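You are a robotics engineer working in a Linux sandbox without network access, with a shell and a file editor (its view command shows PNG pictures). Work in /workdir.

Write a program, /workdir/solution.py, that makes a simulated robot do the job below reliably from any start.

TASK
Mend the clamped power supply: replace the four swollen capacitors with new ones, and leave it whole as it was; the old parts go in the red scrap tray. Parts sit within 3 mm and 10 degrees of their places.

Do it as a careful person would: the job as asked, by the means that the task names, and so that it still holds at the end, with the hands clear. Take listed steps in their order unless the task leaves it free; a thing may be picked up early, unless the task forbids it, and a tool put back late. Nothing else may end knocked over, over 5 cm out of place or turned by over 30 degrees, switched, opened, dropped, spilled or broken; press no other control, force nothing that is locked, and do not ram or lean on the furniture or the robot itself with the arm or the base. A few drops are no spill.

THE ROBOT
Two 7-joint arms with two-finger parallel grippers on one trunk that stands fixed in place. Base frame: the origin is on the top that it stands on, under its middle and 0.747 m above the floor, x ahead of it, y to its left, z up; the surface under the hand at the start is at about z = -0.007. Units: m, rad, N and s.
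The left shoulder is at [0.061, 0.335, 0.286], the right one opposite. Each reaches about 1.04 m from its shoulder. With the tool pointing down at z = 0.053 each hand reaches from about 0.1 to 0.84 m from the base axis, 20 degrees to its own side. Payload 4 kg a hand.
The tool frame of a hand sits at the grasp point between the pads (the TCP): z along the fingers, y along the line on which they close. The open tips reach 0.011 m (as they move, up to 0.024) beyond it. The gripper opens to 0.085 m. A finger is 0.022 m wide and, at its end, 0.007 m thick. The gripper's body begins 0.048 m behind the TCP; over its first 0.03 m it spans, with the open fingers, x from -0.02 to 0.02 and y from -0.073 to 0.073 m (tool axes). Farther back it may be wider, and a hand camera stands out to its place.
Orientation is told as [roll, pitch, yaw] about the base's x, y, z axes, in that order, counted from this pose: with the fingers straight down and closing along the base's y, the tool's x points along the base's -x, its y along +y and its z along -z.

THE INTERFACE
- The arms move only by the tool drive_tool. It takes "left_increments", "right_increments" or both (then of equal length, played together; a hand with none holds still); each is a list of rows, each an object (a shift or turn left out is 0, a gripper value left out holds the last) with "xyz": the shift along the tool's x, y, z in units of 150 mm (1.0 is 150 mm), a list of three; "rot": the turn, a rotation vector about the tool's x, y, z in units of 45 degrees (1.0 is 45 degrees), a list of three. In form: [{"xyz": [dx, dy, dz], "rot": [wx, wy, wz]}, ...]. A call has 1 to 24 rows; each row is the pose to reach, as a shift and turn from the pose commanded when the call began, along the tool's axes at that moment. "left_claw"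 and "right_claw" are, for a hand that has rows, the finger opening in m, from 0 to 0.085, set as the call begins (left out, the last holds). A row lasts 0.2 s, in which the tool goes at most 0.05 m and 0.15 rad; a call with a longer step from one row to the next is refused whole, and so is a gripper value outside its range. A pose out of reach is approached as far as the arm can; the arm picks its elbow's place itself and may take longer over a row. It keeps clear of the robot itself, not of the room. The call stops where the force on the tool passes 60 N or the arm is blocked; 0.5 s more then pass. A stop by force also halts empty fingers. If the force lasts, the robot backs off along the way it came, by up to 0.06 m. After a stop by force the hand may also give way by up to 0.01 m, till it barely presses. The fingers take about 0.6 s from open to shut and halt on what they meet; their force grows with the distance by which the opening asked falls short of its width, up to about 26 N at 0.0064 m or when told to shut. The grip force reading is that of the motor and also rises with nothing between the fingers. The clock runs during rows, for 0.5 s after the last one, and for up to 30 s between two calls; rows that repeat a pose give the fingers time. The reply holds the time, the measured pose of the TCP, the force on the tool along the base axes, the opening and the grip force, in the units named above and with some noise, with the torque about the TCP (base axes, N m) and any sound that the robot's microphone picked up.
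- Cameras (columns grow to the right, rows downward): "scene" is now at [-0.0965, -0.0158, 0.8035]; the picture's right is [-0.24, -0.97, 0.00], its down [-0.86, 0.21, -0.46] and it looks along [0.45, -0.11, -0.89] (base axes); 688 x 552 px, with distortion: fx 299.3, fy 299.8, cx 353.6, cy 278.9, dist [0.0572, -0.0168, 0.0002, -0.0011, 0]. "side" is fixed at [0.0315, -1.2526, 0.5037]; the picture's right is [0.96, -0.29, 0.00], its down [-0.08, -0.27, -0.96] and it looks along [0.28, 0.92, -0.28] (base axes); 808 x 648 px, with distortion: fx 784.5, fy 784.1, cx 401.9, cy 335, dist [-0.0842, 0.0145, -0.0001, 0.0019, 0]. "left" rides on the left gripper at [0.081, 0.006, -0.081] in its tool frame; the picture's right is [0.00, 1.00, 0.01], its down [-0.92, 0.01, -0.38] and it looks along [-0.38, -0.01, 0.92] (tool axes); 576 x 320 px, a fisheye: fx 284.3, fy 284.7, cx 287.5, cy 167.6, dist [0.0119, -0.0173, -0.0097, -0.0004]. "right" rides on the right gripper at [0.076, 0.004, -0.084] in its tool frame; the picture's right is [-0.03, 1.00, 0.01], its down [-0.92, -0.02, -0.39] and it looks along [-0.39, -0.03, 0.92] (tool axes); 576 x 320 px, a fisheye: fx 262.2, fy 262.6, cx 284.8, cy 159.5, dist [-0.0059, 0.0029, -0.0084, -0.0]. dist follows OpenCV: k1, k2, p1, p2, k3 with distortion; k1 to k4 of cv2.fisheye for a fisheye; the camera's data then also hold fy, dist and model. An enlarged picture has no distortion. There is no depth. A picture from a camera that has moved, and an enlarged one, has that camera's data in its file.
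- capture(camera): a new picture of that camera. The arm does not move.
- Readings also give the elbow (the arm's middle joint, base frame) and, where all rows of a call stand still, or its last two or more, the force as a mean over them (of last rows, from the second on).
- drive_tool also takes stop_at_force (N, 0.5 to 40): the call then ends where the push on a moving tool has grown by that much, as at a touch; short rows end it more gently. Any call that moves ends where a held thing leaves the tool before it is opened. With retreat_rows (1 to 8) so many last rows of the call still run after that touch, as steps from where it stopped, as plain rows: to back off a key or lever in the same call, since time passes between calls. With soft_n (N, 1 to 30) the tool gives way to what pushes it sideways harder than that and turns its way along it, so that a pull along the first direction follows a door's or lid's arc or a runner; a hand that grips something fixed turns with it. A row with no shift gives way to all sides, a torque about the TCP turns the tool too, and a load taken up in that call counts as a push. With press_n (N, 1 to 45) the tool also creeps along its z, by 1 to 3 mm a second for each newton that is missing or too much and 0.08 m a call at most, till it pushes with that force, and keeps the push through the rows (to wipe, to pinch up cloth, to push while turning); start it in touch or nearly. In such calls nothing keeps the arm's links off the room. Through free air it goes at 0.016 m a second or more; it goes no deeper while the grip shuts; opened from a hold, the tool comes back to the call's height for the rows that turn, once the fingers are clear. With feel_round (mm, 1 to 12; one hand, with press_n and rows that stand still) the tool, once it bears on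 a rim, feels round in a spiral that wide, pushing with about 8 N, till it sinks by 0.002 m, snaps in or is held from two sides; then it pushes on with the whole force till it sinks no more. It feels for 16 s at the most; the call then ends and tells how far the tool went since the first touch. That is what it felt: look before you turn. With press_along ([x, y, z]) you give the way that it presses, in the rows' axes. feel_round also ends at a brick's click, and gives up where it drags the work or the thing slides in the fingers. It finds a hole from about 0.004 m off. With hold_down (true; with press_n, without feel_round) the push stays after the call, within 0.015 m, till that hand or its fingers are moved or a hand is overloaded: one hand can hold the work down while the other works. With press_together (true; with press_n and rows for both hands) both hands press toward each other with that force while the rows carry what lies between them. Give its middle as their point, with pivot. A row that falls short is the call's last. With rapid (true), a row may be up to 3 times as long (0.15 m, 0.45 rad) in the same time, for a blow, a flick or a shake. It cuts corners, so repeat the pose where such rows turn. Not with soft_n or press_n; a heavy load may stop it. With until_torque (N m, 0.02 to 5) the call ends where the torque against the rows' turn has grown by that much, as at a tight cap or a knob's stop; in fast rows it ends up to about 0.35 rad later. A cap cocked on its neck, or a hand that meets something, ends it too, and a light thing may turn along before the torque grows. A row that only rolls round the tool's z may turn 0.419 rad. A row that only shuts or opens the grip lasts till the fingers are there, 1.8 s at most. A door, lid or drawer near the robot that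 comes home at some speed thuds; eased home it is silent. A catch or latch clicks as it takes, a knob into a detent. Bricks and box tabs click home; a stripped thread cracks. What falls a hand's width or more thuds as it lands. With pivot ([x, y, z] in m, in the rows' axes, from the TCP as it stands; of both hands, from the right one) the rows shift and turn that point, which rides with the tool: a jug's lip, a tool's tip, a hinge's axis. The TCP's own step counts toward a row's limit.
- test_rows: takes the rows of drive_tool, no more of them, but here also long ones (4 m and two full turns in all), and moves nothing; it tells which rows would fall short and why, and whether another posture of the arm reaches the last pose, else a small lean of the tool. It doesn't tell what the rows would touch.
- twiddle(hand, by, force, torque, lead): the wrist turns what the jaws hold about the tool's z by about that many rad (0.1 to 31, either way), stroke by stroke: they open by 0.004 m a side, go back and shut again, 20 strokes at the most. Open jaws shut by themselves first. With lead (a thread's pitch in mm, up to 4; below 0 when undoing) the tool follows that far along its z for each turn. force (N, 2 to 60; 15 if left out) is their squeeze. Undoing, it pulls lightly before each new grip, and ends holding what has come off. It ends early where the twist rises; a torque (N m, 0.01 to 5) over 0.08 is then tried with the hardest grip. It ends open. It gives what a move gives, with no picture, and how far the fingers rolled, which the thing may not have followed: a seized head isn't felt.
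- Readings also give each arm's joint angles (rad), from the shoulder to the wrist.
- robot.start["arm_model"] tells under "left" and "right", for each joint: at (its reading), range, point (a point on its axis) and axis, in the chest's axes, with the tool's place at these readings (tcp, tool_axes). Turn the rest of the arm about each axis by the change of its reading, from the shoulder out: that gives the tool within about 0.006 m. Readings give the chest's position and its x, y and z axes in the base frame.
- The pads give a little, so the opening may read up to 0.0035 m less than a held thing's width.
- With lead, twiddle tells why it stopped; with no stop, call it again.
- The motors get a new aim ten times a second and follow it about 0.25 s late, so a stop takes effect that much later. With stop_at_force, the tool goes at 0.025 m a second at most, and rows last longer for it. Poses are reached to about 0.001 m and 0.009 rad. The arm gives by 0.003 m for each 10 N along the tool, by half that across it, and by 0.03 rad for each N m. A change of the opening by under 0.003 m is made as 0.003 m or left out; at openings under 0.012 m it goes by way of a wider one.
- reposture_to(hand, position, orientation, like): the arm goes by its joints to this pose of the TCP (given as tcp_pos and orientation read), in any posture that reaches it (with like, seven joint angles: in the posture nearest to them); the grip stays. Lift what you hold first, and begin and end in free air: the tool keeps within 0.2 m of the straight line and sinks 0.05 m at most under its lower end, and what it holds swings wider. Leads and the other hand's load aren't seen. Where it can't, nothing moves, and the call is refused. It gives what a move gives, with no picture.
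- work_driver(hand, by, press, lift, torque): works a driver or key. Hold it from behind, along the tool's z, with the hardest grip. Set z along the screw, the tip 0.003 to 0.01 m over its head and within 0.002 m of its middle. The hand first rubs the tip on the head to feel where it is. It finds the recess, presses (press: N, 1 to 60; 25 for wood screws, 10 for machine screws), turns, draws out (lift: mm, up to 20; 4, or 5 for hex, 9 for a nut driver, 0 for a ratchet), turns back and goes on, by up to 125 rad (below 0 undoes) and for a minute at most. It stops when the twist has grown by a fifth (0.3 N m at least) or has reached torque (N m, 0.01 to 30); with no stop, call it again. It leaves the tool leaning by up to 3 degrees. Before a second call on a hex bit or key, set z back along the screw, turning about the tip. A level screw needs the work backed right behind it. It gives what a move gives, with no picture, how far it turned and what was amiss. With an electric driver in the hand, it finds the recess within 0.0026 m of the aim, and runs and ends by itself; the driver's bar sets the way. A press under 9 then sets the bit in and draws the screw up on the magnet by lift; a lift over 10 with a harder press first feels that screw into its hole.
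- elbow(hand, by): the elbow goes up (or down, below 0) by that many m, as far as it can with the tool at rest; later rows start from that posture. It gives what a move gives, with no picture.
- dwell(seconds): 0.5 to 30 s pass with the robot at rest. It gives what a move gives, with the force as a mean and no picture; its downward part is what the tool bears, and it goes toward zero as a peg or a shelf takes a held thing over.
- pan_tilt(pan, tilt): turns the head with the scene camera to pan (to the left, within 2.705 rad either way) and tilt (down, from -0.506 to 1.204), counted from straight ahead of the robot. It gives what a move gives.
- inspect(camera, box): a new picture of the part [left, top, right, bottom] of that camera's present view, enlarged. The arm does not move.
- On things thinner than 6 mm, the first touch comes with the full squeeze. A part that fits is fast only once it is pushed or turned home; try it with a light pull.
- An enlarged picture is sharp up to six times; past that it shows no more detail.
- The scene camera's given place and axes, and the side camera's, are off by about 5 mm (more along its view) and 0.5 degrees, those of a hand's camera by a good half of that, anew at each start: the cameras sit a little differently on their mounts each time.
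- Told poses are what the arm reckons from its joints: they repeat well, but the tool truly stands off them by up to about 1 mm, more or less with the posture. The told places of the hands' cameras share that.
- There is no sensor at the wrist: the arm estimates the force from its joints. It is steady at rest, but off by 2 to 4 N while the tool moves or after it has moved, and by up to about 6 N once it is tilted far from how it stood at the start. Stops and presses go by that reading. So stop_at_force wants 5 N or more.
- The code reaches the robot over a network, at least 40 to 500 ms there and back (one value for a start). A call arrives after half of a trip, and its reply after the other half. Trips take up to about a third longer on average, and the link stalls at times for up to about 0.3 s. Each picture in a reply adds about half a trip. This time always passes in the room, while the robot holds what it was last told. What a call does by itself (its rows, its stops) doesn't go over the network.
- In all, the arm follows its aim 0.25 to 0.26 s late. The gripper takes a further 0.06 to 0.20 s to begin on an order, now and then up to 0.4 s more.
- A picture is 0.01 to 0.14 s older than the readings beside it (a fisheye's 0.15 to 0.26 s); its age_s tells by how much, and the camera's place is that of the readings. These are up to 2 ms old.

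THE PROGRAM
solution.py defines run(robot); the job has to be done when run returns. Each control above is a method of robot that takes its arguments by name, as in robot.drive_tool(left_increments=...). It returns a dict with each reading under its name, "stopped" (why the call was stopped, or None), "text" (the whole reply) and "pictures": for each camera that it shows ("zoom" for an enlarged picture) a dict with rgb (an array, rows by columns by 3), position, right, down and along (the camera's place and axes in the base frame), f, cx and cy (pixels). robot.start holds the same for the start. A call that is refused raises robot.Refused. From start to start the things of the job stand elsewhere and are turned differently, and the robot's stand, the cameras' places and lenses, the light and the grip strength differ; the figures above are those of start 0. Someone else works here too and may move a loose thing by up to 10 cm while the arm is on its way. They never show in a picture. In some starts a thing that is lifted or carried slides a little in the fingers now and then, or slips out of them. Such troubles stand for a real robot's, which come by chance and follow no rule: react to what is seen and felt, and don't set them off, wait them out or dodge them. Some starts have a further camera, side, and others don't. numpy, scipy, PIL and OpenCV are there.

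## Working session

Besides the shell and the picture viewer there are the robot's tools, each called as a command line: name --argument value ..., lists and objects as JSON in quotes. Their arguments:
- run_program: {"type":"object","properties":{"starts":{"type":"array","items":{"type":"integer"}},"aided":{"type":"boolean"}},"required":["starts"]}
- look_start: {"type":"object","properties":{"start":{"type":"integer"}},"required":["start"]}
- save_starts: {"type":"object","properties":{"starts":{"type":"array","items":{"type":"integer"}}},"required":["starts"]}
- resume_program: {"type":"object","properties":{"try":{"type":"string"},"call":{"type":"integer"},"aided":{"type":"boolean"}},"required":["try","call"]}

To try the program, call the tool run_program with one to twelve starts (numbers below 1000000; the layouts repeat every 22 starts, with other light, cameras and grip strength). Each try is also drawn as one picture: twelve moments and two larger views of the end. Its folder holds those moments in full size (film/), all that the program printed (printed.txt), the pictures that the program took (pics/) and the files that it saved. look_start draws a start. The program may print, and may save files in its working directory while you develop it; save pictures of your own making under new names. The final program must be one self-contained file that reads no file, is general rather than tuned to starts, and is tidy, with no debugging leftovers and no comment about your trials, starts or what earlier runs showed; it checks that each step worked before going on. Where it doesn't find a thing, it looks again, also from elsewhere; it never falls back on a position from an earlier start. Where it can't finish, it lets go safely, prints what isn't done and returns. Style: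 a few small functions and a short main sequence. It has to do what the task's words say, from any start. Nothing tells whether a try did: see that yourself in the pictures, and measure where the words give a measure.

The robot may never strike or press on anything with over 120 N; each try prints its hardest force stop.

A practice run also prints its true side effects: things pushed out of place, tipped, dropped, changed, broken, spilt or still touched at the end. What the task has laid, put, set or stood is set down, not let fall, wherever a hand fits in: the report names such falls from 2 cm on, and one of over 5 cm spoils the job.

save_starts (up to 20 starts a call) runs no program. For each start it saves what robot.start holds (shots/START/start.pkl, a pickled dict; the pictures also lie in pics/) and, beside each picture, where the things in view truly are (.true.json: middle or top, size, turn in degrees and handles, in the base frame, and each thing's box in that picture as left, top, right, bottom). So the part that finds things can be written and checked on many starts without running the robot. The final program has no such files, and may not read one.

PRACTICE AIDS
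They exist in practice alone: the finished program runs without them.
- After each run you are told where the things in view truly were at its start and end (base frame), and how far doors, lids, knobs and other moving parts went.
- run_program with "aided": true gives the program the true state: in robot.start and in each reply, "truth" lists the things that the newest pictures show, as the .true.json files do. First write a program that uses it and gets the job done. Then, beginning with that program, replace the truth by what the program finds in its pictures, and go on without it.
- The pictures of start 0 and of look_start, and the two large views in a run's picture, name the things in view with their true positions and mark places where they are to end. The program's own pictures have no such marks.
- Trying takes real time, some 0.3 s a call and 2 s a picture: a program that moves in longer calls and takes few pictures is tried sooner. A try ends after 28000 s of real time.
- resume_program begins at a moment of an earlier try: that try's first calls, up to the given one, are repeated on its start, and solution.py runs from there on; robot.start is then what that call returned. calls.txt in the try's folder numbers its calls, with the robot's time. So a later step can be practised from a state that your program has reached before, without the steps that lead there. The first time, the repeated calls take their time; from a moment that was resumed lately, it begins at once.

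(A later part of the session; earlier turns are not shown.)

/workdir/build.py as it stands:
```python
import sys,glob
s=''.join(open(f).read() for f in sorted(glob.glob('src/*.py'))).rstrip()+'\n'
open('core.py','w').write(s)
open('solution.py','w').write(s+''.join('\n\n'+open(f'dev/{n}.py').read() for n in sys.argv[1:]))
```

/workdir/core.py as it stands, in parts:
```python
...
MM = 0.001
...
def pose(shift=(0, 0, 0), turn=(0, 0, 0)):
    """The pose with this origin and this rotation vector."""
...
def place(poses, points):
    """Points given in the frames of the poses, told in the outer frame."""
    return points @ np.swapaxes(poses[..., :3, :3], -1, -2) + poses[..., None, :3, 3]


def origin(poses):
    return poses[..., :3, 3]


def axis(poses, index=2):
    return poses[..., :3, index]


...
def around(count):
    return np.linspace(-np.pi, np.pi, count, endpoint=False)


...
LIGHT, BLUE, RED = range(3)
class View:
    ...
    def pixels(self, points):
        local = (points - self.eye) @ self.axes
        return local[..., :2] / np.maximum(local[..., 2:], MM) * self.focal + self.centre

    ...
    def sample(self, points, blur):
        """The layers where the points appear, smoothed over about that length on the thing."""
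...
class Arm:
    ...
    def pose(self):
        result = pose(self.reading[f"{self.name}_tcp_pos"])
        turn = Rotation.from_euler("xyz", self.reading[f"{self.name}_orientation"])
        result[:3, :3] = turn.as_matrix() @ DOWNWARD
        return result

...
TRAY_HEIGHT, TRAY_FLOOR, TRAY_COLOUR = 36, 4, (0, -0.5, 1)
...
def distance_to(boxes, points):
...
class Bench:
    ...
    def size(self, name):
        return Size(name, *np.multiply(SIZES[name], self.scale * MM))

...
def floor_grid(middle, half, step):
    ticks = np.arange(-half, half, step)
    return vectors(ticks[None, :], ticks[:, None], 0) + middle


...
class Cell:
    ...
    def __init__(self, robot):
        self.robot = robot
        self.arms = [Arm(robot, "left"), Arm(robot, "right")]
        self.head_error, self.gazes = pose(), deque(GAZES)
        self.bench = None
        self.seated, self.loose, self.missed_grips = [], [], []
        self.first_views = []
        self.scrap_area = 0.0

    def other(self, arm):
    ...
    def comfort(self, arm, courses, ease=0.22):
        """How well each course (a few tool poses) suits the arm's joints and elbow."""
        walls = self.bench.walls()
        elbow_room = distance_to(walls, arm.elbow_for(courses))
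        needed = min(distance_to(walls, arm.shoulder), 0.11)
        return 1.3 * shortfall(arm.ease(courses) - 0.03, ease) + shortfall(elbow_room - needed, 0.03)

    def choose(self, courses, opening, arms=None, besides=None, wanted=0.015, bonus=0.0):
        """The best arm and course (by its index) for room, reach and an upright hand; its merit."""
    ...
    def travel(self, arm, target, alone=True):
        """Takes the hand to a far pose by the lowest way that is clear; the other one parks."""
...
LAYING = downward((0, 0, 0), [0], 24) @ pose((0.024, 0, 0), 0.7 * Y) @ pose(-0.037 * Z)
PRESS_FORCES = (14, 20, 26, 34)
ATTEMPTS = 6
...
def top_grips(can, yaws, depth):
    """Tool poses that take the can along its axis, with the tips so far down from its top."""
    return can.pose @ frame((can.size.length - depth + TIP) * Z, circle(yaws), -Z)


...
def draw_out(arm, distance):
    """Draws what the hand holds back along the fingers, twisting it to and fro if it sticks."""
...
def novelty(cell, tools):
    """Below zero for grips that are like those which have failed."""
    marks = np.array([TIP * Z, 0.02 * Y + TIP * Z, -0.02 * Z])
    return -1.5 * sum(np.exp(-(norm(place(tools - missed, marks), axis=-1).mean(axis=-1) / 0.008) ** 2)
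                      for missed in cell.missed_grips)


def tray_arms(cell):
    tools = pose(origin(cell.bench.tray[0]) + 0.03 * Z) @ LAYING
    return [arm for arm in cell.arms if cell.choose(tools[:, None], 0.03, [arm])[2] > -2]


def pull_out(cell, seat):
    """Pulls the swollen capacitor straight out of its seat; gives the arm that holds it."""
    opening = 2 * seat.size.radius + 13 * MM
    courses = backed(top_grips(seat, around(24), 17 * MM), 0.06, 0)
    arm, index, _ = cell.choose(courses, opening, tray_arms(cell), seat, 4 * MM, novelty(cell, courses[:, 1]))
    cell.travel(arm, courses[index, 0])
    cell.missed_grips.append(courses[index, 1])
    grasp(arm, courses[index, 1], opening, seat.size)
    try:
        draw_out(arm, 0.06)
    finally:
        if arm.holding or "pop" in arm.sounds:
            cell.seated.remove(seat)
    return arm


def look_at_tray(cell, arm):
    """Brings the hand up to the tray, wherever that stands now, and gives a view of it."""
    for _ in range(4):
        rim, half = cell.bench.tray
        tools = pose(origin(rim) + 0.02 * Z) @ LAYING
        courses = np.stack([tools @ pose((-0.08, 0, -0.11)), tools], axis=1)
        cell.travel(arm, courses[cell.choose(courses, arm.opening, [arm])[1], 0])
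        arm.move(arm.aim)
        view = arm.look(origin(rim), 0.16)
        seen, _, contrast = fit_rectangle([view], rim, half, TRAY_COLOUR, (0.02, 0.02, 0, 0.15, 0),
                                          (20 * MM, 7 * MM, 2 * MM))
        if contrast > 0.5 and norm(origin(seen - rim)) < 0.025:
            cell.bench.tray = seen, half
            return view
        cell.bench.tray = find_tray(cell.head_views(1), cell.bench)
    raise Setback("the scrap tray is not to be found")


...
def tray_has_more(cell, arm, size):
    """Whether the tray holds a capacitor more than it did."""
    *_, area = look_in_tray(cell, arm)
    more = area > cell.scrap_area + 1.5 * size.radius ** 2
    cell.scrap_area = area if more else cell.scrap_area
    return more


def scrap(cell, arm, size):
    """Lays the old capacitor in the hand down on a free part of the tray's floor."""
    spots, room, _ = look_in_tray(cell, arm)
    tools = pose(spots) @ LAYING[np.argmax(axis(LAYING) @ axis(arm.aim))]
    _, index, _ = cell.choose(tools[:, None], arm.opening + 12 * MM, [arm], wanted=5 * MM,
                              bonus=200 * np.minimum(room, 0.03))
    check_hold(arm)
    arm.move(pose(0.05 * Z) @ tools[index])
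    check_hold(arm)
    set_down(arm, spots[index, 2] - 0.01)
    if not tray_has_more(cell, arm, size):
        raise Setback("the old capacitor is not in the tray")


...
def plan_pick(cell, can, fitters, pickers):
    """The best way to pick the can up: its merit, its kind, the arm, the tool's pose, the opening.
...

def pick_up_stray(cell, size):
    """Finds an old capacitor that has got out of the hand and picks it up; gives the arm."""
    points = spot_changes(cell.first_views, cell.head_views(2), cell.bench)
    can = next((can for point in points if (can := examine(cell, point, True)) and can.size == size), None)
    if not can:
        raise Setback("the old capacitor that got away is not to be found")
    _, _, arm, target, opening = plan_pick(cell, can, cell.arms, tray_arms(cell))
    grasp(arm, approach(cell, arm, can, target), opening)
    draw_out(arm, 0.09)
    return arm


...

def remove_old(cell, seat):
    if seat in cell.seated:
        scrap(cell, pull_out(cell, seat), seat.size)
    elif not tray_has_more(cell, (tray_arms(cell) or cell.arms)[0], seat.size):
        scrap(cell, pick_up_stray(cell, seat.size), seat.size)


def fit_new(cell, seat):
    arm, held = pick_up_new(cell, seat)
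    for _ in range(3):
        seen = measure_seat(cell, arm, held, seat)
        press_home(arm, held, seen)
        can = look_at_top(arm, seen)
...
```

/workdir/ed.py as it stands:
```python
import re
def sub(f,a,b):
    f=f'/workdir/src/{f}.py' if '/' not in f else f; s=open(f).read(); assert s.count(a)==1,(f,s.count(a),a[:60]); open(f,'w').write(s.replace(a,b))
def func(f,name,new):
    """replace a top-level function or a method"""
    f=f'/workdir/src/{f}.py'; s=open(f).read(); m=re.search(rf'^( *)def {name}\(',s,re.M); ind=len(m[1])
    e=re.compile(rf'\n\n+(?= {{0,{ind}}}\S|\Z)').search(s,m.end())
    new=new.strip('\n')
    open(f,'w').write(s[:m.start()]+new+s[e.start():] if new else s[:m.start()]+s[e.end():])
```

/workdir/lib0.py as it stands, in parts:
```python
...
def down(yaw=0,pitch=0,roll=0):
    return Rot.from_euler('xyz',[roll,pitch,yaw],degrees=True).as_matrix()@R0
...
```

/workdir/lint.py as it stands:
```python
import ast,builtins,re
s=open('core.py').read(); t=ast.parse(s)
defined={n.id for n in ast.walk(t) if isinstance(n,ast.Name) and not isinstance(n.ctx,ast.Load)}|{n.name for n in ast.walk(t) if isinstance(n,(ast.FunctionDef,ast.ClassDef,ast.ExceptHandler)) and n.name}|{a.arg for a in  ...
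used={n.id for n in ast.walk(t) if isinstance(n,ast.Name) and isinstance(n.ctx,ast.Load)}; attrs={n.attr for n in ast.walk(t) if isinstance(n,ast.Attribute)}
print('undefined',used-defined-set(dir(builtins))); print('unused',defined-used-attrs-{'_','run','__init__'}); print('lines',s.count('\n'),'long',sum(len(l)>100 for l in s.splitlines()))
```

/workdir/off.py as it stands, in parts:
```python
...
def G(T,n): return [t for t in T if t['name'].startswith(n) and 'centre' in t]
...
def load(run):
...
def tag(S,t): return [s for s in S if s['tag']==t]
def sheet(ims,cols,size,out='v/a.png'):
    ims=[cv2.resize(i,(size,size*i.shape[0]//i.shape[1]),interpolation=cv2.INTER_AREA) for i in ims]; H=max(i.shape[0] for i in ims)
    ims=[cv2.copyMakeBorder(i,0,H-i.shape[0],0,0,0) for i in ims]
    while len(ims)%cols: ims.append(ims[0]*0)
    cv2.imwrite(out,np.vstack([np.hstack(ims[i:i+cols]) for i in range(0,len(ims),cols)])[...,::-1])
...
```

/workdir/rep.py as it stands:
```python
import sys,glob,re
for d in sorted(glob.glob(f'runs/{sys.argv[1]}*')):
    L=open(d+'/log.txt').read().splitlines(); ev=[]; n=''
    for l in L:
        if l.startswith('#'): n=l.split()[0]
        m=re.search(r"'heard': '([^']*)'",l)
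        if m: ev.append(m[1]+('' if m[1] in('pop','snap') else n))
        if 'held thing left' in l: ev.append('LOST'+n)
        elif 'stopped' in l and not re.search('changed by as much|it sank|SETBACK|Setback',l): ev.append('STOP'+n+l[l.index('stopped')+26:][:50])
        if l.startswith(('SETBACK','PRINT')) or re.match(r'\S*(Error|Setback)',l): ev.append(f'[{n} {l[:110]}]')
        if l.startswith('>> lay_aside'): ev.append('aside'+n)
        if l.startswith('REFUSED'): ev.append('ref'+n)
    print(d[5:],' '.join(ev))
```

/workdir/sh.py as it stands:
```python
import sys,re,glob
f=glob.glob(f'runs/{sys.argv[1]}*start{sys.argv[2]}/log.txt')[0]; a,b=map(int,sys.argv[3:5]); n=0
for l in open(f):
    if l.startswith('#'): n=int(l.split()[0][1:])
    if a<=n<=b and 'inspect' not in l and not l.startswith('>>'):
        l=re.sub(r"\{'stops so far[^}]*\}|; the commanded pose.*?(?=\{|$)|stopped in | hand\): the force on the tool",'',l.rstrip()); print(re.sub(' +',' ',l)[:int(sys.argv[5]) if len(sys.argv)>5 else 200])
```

```bash
cd /workdir && python rep.py 019; python sh.py 019 38 82 118 190; grep -h "feel_round" runs/019*/log.txt | sed -E "s/.*'press_n': ([0-9]+).*hand\): ([a-z ]{12}).*touch': (.*)/\1 \2 \3/" | cut -c1-90
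```

```text
019_start23 pop pop pop pop ref#156 ref#171 snap snap aside#254 snap aside#325 ref#348 snap
019_start24 pop pop pop pop snap aside#203 ref#225 snap snap aside#322 ref#344 snap
019_start26 pop pop pop pop snap ref#208 snap aside#256 [#276 SETBACK the right hand doesn't hold the capacitor] ref#293 snap aside#349 ref#370 ref#386 snap
019_start31 pop pop pop pop snap aside#204 ref#211 [#225 SETBACK the left hand doesn't hold the capacitor] aside#249 snap aside#320 snap aside#390 snap
019_start35 pop pop pop [#96 SETBACK the old capacitor is not in the tray] [#107 SETBACK the old capacitor that got away is not to be found] pop snap aside#221 snap ref#291 ref#306 snap snap
019_start38 pop pop pop [#96 SETBACK the old capacitor is not in the tray] [#107 SETBACK the old capacitor that got away is not to be found] [#116 SETBACK the old capacitor that got away is not to be found] [#125 SETBACK the old capacitor that got away is not to be found] [#134 SETBACK the old capacitor that got away is not to be found] [#143 SETBACK the old capacitor that got away is not to be found]
#82 165 drive l [ 351.6 -183.9 63.6] [ 0 0 45] F [-0.3 1. 2.6] w 17.9 q3 -0.05 {'left_claw': 0.0}
#83 167 drive l [ 352.2 -184.8 75.1] [ 0 0 45] F [ 0.7 -0.3 -0.8] w 17.9 q3 -0.05 {'heard': 'pop'}
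#84 168 drive l [ 352.1 -184. 123.4] [ 0 0 45] F [ 0.4 -0.4 -0.3] w 17.9 q3 -0.03
<< pull_out left
#85 173 repos l [418.9 356.2 119.4] [ 0 40 60] F [ 0.7 -0.8 2. ] w 17.9 q3 -0.01
#86 174 drive l [419. 355.7 119.4] [ 0 40 60] F [ 0.5 -0.8 2.1] w 17.9 q3 -0.01
<< fit_rectangle ([359.8 246.5 38.7] z[ 0 0 100] x[100 7 0], 1.000, 0.763)
#88 176 drive l [341.6 269.2 94.8] [ 0 40 60] F [0.8 0. 0.7] w 17.9 q3 -0.06
#89 177 drive l [341.4 269.2 84.5] [ 0 40 60] F [ 0.4 -1. 1.7] w 17.9 q3 -0.07
#90 180 drive l [341.6 268.8 58.9] [ 1 40 60] F [ 0.3 0.8 -0.5] w 17.9 q3 -0.08 {'stop_at_force': 6} row 11 (left changed by as much as was asked
#91 182 drive l [341.6 268.9 59. ] [ 0 40 60] F [ 0.8 0.9 -1.4] w 29.6 q3 -0.08 {'left_claw': 0.0299}
#92 183 drive l [347. 277.7 71. ] [ 0 40 60] F [-0.5 -0.7 -0.4] w 29.6 q3 -0.07
#93 184 drive l [346.4 277.8 131.3] [ 0 40 60] F [-0.2 -0.9 -0.9] w 29.6 q3 -0.08
#94 186 repos l [425.2 361.4 119.3] [ 0 40 60] F [ 0.1 -0.9 1.3] w 29.6 q3 -0.0
#95 187 drive l [425.8 360.4 119.3] [ 0 40 60] F [-0.5 -0.7 1.9] w 29.6 q3 -0.0
<< fit_rectangle ([360.1 246.8 38.7] z[ 0 0 100] x[100 7 0], 1.000, 0.752)
<< tray_has_more False
SETBACK the old capacitor is not in the tray
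#97 188 drive l [438.4 383.8 150.3] [ 0 40 60] F [-1. 0.3 -0.7] w 29.6 q3 0.0
#98 196 repos l [420.5 330.4 801.1] [-27 56 148] F [ 1.1 1. -0.6] w 29.6 q3 -0.01
#99 204 repos l [426.4 360.5 119.7] [ 0 40 60] F [-0.1 -0.5 0.5] w 29.6 q3 -0.02
#100 204 drive l [426.5 360.6 119.9] [ 0 40 60] F [-0.1 -0.4 0.5] w 29.6 q3 -0.02
<< fit_rectangle ([360.2 246.7 38.7] z[ 0 0 100] x[100 7 0], 1.000, 0.751)
<< tray_has_more False
#102 213 repos l [420.9 330.1 801.3] [-27 55 149] F [-0.4 0.3 1.2] w 29.6 q3 -0.01
<< spot_changes ()
SETBACK the old capacitor that got away is not to be found
#108 224 repos l [426.2 361.3 119.9] [ 0 40 60] F [0.2 1.3 1.3] w 29.6 q3 -0.01
#109 225 drive l [426.3 361.3 120. ] [ 0 40 60] F [0. 1.2 1.1] w 29.6 q3 -0.01
<< fit_rectangle ([360. 246.5 38.7] z[ 0 0 100] x[100 7 0], 1.000, 0.749)
<< tray_has_more False
#111 233 repos l [420.7 329.7 801.1] [-27 56 148] F [1.8 0.2 0.2] w 29.6 q3 0.01
<< spot_changes ()
SETBACK the old capacitor that got away is not to be found
#117 244 repos l [426. 361.2 119.4] [ 0 40 60] F [-0.4 0.9 1.6] w 29.6 q3 0.0
#118 245 drive l [425.9 360.1 119.5] [ 0 40 60] F [0.5 1.2 1.7] w 29.6 q3 0.0
14 it sank and  [0.0002, -0.0013, -0.0049], 'heard': 'snap'}
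14 it sank and  [0.0002, 0.0007, -0.0023], 'heard': 'snap'}
14 it sank and  [-0.0006, -0.0005, -0.0037], 'heard': 'snap'}
14 it sank and  [0.0007, 0.0, -0.0045], 'heard': 'snap'}
14 it sank and  [0.0, -0.0009, -0.0057], 'heard': 'snap'}
14 it sank and  [0.0, 0.0, -0.0032], 'heard': 'snap'}
14 it sank and  [0.0005, 0.0006, -0.0047], 'heard': 'snap'}
14 it sank and  [0.0003, -0.0007, -0.005], 'heard': 'snap'}
14 it sank and  [-0.0002, 0.0002, -0.0046], 'heard': 'snap'}
14 it sank and  [0.0004, 0.0001, -0.0025], 'heard': 'snap'}
14 it sank and  [-0.0021, 0.0, -0.006], 'heard': 'snap'}
14 it sank and  [-0.0005, -0.0006, -0.0049], 'heard': 'snap'}
14 it sank and  [-0.0008, 0.0009, -0.0045], 'heard': 'snap'}
14 it sank and  [-0.0003, 0.0007, -0.0052], 'heard': 'snap'}
14 it sank and  [0.0001, 0.001, -0.0047], 'heard': 'snap'}
14 it sank and  [0.0001, 0.0, -0.0047], 'heard': 'snap'}
14 it sank and  [-0.0005, 0.0023, -0.0046], 'heard': 'snap'}
14 it sank and  [-0.0009, 0.0, -0.005], 'heard': 'snap'}
14 it sank and  [-0.0011, 0.0018, -0.0055], 'heard': 'snap'}
```

```bash
cd /workdir && cat > t5.py <<'E'
from off import *
from core import *
import sys
ims=[]
for r in sorted(glob.glob('runs/019*')):
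    S=load(r[5:]); o=[]
    for t in tag(S,'fit_rectangle'):
        if t['args'][3] is None or list(t['args'][3])!=list(TRAY_COLOUR): continue
        view=t['args'][0][0]; rim,half=t['out'][0],t['args'][2]
        floor = place(rim, floor_grid((TRAY_FLOOR + 10 - TRAY_HEIGHT) * MM * Z, half[0], MM))
        inside = distance_to([(rim, np.append(half, 1))], floor) < -7 * MM
        redness = view.sample(floor, MM)[..., RED]
        free = inside & (redness > 0.65 * np.percentile(redness[inside], 60))
        o.append(int((inside&~free).sum()))
        if len(o) in(4,6) :
            im=cv2.remap(view.rgb,view.pixels(floor).astype(np.float32),None,1); ims+= [im,np.dstack([np.clip(redness*200,0,255).astype(np.uint8)]*2+[np.uint8(inside&~free)*255])]
    print(r,o,half*2e3)
sheet(ims,8,190)
E
python t5.py
```

```text
runs/019_start23 [0, 630, 629, 1400, 1342, 1786, 1800, 2220] [158.3 124.7]
runs/019_start24 [62, 689, 672, 1350, 1420, 1958, 1980, 2463] [154.1 135.4]
runs/019_start26 [0, 759, 725, 1452, 1414, 1989, 1918, 2699] [142.  120.7]
runs/019_start31 [0, 530, 543, 1105, 1132, 1596, 1600, 2068] [151.6 135.2]
runs/019_start35 [3, 493, 797, 1619, 1066, 1529, 1660, 1747, 1675, 2113] [145.8 119.5]
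runs/019_start38 [0, 551, 832, 1511, 1135, 1534, 1505, 1544, 1529, 1494, 1521] [145.6 122.5]
```

View /workdir/v/a.png

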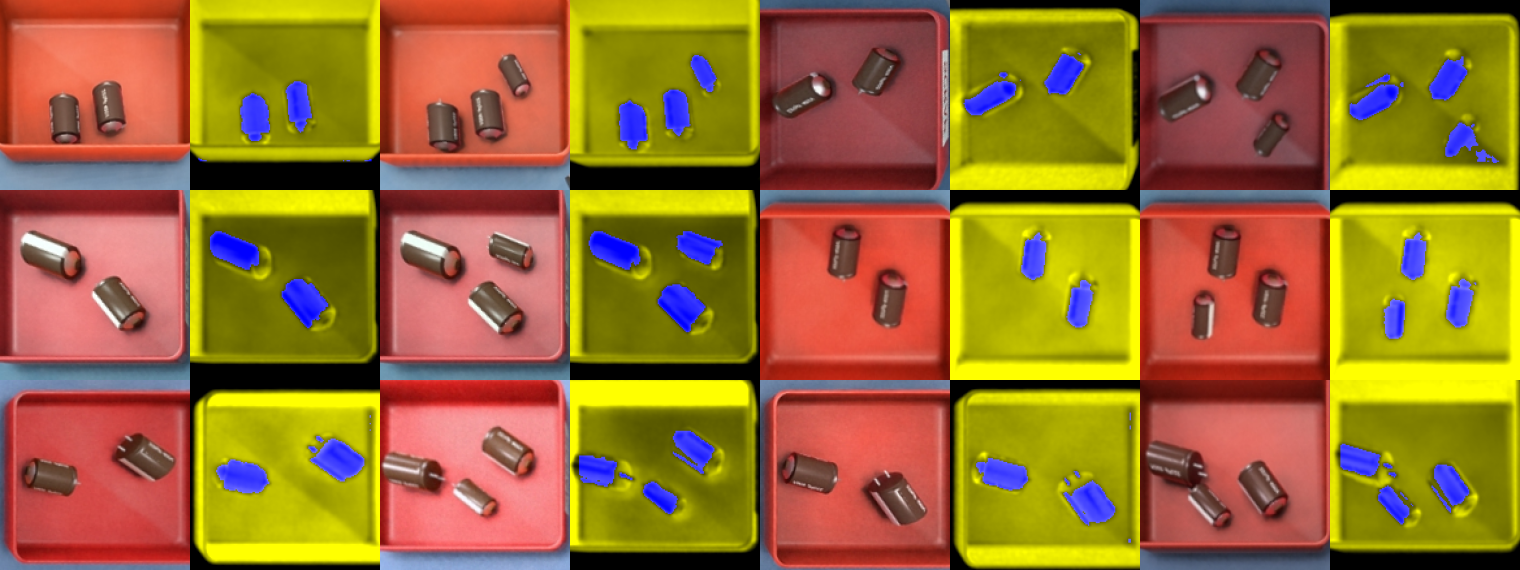

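```bash
cd /workdir && cat > /tmp/e.py <<'E'
import sys; sys.path.insert(0,'/workdir')
from ed import *
func('f_work','tray_arms','''
def plan_scrapping(cell):
    """The arm that suits all the seats and the tray best, and its way of laying a can down."""
    seats = np.stack([top_grips(seat, around(12), 0) for seat in cell.seated], axis=1)
    tools = pose(origin(cell.bench.tray[0]) + 0.02 * Z) @ LAYING
    plans = [cell.choose(np.stack([tools @ TRAY_LOOKOUT, tools], axis=1), 0.04, [arm],
                         bonus=np.median(cell.comfort(arm, seats))) for arm in cell.arms]
    arm, index, _ = max(plans, key=lambda plan: plan[2])
    return arm, LAYING[index]
''')
sub('f_work','PRESS_FORCES = (14, 20, 26, 34)','TRAY_LOOKOUT = pose((-0.08, 0, -0.11))\nPRESS_FORCES = (16, 16, 24, 34)')
sub('f_work','''    """Pulls the swollen capacitor straight out of its seat; gives the arm that holds it."""''','''    """Pulls the swollen capacitor straight out of its seat."""''')
sub('f_work','''    arm, index, _ = cell.choose(courses, opening, tray_arms(cell), seat, 4 * MM, novelty(cell, courses[:, 1]))''','''    arm, index, _ = cell.choose(courses, opening, [cell.scrapper], seat, 4 * MM,
                                novelty(cell, courses[:, 1]))''')
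sub('f_work','''            cell.seated.remove(seat)
    return arm
''','''            cell.seated.remove(seat)
''')
sub('f_work','''        tools = pose(origin(rim) + 0.02 * Z) @ LAYING
        courses = np.stack([tools @ pose((-0.08, 0, -0.11)), tools], axis=1)
        cell.travel(arm, courses[cell.choose(courses, arm.opening, [arm])[1], 0])
''','''        cell.travel(arm, pose(origin(rim) + 0.02 * Z) @ cell.laying @ TRAY_LOOKOUT)
''')
sub('f_work','LAYING[np.argmax(axis(LAYING) @ axis(arm.aim))]','cell.laying')
sub('f_work','def pick_up_stray(cell, size):','def pick_up_stray(cell, arm, size):')
sub('f_work','and picks it up; gives the arm."""','and picks it up."""')
sub('f_work','_, _, arm, target, opening = plan_pick(cell, can, cell.arms, tray_arms(cell))','*_, target, opening = plan_pick(cell, can, cell.arms, [arm])')
sub('f_work','''    draw_out(arm, 0.09)
    return arm
''','''    draw_out(arm, 0.09)
''')
func('f_work','remove_old','''
def remove_old(cell, seat):
    if not cell.scrapper:
        cell.scrapper, cell.laying = plan_scrapping(cell)
    if seat in cell.seated:
        pull_out(cell, seat)
    elif tray_has_more(cell, cell.scrapper, seat.size):
        return
    else:
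        pick_up_stray(cell, cell.scrapper, seat.size)
    scrap(cell, cell.scrapper, seat.size)
''')
sub('e_cell','        self.scrap_area = 0.0\n','        self.scrapper, self.laying, self.scrap_area = None, None, 0.0\n')
sub('f_work','1.5 * size.radius ** 2','2 * size.radius ** 2')
E
python /tmp/e.py; python build.py log mech; python lint.py; python sh.py 019 26 256 277 150; echo; python sh.py 019 31 218 226 150; cat > t4.py <<'E'
from off import *
import core
for r,n in (('019_start26',276),('019_start31',225)):
    S=load(r)
    for t in S:
        if t['tag'] in('drift','spot_new_parts','find_capacitor'):
            v=t['args'][0]; v=v[-1] if isinstance(v,list) else v
            if n-12<v.p['n']<n+25: print(r,v.p['n'],t['tag'],[(*(np.array(x['centre'])*1e3).round().tolist(),x['yaw']) for x in G(t['now'],'new') if x['tilt']>5])
E
python t4.py
```

```text
undefined set()
unused set()
lines 1334 long 46
#256 475 drive l [244.6 -14.6 124.7] [ 0 -3 133] F [-0.4 -0.1 -0.1] w 17.6 q3 -0.01
#257 477 repos l [402.5 34.9 116.7] [ 0 0 135] F [ 0.6 -0.4 0. ] w 17.6 q3 -0.01
#258 478 drive l [402.2 34.9 90.3] [ 0 0 135] F [ 0. -0.7 -0.1] w 17.6 q3 -0.01
#259 483 drive l [402.4 34.6 33.7] [ 0 0 135] F [-0.2 -0.1 0.7] w 17.6 q3 -0.01 {'stop_at_force': 6} row 21 (left changed by as much as was asked
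#260 485 drive l [402.4 34.5 33.7] [ 0 0 135] F [ 0.2 -0.2 0.4] w 29.1 q3 -0.01 {'left_claw': 0.0296}
#261 486 drive l [402.6 34.3 48.8] [ 0 0 135] F [-0.8 1.2 0.2] w 29.1 q3 -0.02
#262 487 drive l [402.3 35.1 109.5] [ 0 0 135] F [-0.2 -0.5 -1.2] w 29.1 q3 -0.02
<< lay_aside [402.3 34.7 16.4]
#263 489 repos l [428.4 19.7 115.8] [ 0 0 150] F [-0.7 0.4 -0.6] w 29.1 q3 -0.01
#264 490 drive l [428.4 19.6 116. ] [ 0 0 150] F [-0.6 0.4 -0.6] w 84.8 q3 -0.01 {'left_claw': 0.085}
#266 493 drive l [376.8 130.3 116.4] [ 0 0 150] F [ 0. -0.2 0. ] w 84.8 q3 -0.01 {'left_claw': 0.085}
#268 495 drive l [306.4 9.1 116.2] [ 0 0 150] F [ 0.2 -0.4 0.4] w 84.8 q3 -0.03 {'left_claw': 0.085}
<< find_capacitor <small [425.1 12.7 15.5] z[-70 71 -5] x[33 39 86]>
<< plan_pick (-0.148, foot, right, [425.3 12.8 35. ] z[ 3 -4 -100] x[-70 71 -5], 0.027)
#270 504 repos l [421. 330.1 801.2] [ 27 56 -149] F [-0.1 0.1 -0.4] w 84.8 q3 0.03
#271 508 repos r [423.1 15.9 105.3] [ 0 -3 -45] F [ 2.1 -1. 2.9] w 60.2 q3 -0.04
#272 509 drive r [423.2 15.8 105.3] [ 0 -3 -45] F [ 2.1 -1. 2.9] w 60.2 q3 -0.04 {'right_claw': 0.06}
<< drift [-0.4 0.2 0. ]
#274 511 drive r [424.1 14.2 63.2] [ 0 -3 -45] F [-0.4 -0.1 1.4] w 27.2 q3 -0.04 {'right_claw': 0.0267}
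#275 513 drive r [424.7 13.1 35.1] [ 0 -3 -45] F [0.5 0.7 4.1] w 27.2 q3 -0.04 {'stop_at_force': 8}
#276 514 drive r [424.7 13.2 35.2] [ 0 -3 -45] F [0.5 0.7 4.1] w 0.0 q3 -0.04 {'right_claw': 0.0}
SETBACK the right hand doesn't hold the capacitor
#277 516 drive r [424.7 13.2 35.2] [ 0 -3 -45] F [0.3 0.5 4. ] w 26.9 q3 -0.04 {'right_claw': 0.0267}

#218 440 drive l [522.4 -30.2 119.6] [ 0 0 -150] F [ 0.8 -0.9 -0.4] w 85.1 q3 0.02 {'left_claw': 0.085}
<< find_capacitor <large [550. 29.4 21.6] z[ 3 100 1] x[31 -2 95]>
<< plan_pick (-0.088, foot, left, [550.2 28.2 41.1] z[ -1 1 -100] x[ 3 100 1], 0.032)
#220 449 repos l [551.1 27.5 111.6] [ -1 0 -92] F [ 0.1 0.2 -0.3] w 85.1 q3 0.01
#221 450 drive l [551. 27.4 111.4] [ -1 0 -92] F [ 0.4 0.1 -0.2] w 60.4 q3 0.01 {'left_claw': 0.06}
<< drift [-0.1 0.3 -0. ]
#223 452 drive l [550.8 28.1 69.3] [ -1 0 -92] F [-0.2 -0.8 0.1] w 32.5 q3 0.02 {'left_claw': 0.0324}
#224 455 drive l [550.2 28.9 40.2] [ -1 0 -92] F [ 0.1 -0.5 -0.1] w 32.5 q3 0.02 {'stop_at_force': 8}
#225 456 drive l [550.4 28.7 41.1] [ -1 0 -92] F [ 0. -0.8 -0.5] w 0.0 q3 0.02 {'left_claw': 0.0}
SETBACK the left hand doesn't hold the capacitor
#226 458 drive l [550.4 28.8 41.1] [ -1 0 -92] F [ 0. -0.8 -0.6] w 32.9 q3 0.02 {'left_claw': 0.0324}
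019_start26 269 find_capacitor [(353.0, -418.0, 2.0, -104.0), (417.0, 20.0, 14.0, 46.0)]
019_start26 273 drift [(353.0, -418.0, 2.0, -104.0), (417.0, 20.0, 14.0, 46.0)]
019_start26 285 spot_new_parts [(353.0, -418.0, 2.0, -104.0), (378.0, -20.0, 15.0, -144.0)]
019_start26 292 find_capacitor [(353.0, -418.0, 2.0, -104.0), (378.0, -20.0, 15.0, -144.0)]
019_start26 297 drift [(353.0, -418.0, 2.0, -104.0), (378.0, -20.0, 15.0, -144.0)]
019_start31 219 find_capacitor [(549.0, 42.0, 22.0, -1.0), (342.0, -135.0, 19.0, 98.0), (118.0, 85.0, 7.0, -142.0)]
019_start31 222 drift [(549.0, 42.0, 22.0, -1.0), (342.0, -135.0, 19.0, 98.0), (118.0, 85.0, 7.0, -142.0)]
019_start31 234 spot_new_parts [(488.0, 6.0, 22.0, -177.0), (342.0, -135.0, 19.0, 98.0), (118.0, 85.0, 7.0, -142.0)]
019_start31 241 find_capacitor [(488.0, 6.0, 22.0, -177.0), (342.0, -135.0, 19.0, 98.0), (118.0, 85.0, 7.0, -142.0)]
019_start31 244 drift [(488.0, 6.0, 22.0, -177.0), (342.0, -135.0, 19.0, 98.0), (118.0, 85.0, 7.0, -142.0)]
```

```bash
cd /workdir && cat > dev/x.py <<'E'
def run(robot):
    pass
E
python build.py x
```

```text
(no output)
```

resume_program --try "019_start31" --call 224

```text
start 31: the program ran to its end; ended at 453 s after 0 calls; force stops 0; side effects: none; picture: runs/020_start31/film.png
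truly, at the start (base frame, m): new capacitor middle [0.168, 0.14, 0.011], turned -17.0 degrees; new capacitor middle [0.239, 0.15, 0.011], turned 72.0 degrees; new capacitor middle [0.342, -0.136, 0.019], turned 155.0 degrees; new capacitor middle [0.118, 0.085, 0.007], turned -142.0 degrees; swollen capacitor middle [0.413, 0.001, 0.048], turned -177.0 degrees; swollen capacitor middle [0.416, -0.054, 0.048], turned -177.0 degrees; swollen capacitor middle [0.311, 0.033, 0.046], turned -177.0 degrees; swollen capacitor middle [0.313, -0.016, 0.046], turned -177.0 degrees; red scrap tray top [0.687, -0.022, 0.014], turned 86.0 degrees; capacitor leaflet middle [0.469, -0.278, 0.142], turned -177.0 degrees; blue job board middle [0.508, -0.123, 0.01], turned -177.0 degrees; clamped power supply middle [0.371, -0.013, 0.033], turned -177.0 degrees; red scrap tray middle [0.687, -0.022, 0.029], turned 86.0 degrees
truly, at the end (base frame, m): new capacitor middle [0.488, 0.006, 0.022], turned -177.0 degrees; new capacitor middle [0.415, -0.053, 0.047], turned -177.0 degrees; new capacitor middle [0.342, -0.135, 0.019], turned 98.0 degrees; new capacitor middle [0.118, 0.085, 0.007], turned -142.0 degrees; swollen capacitor middle [0.663, -0.031, 0.026], turned 6.0 degrees; swollen capacitor middle [0.701, 0.006, 0.026], turned -177.0 degrees; swollen capacitor middle [0.661, 0.006, 0.023], turned -1.0 degrees; swollen capacitor middle [0.712, -0.047, 0.023], turned 0.0 degrees; red scrap tray top [0.687, -0.022, 0.014], turned 86.0 degrees; red scrap tray middle [0.687, -0.022, 0.029], turned 86.0 degrees; blue job board middle [0.508, -0.123, 0.01], turned -177.0 degrees; clamped power supply middle [0.371, -0.013, 0.033], turned -177.0 degrees; capacitor leaflet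 middle [0.469, -0.278, 0.142], turned -177.0 degrees
```

```bash
cd /workdir && python build.py log mech
```

```text
(no output)
```

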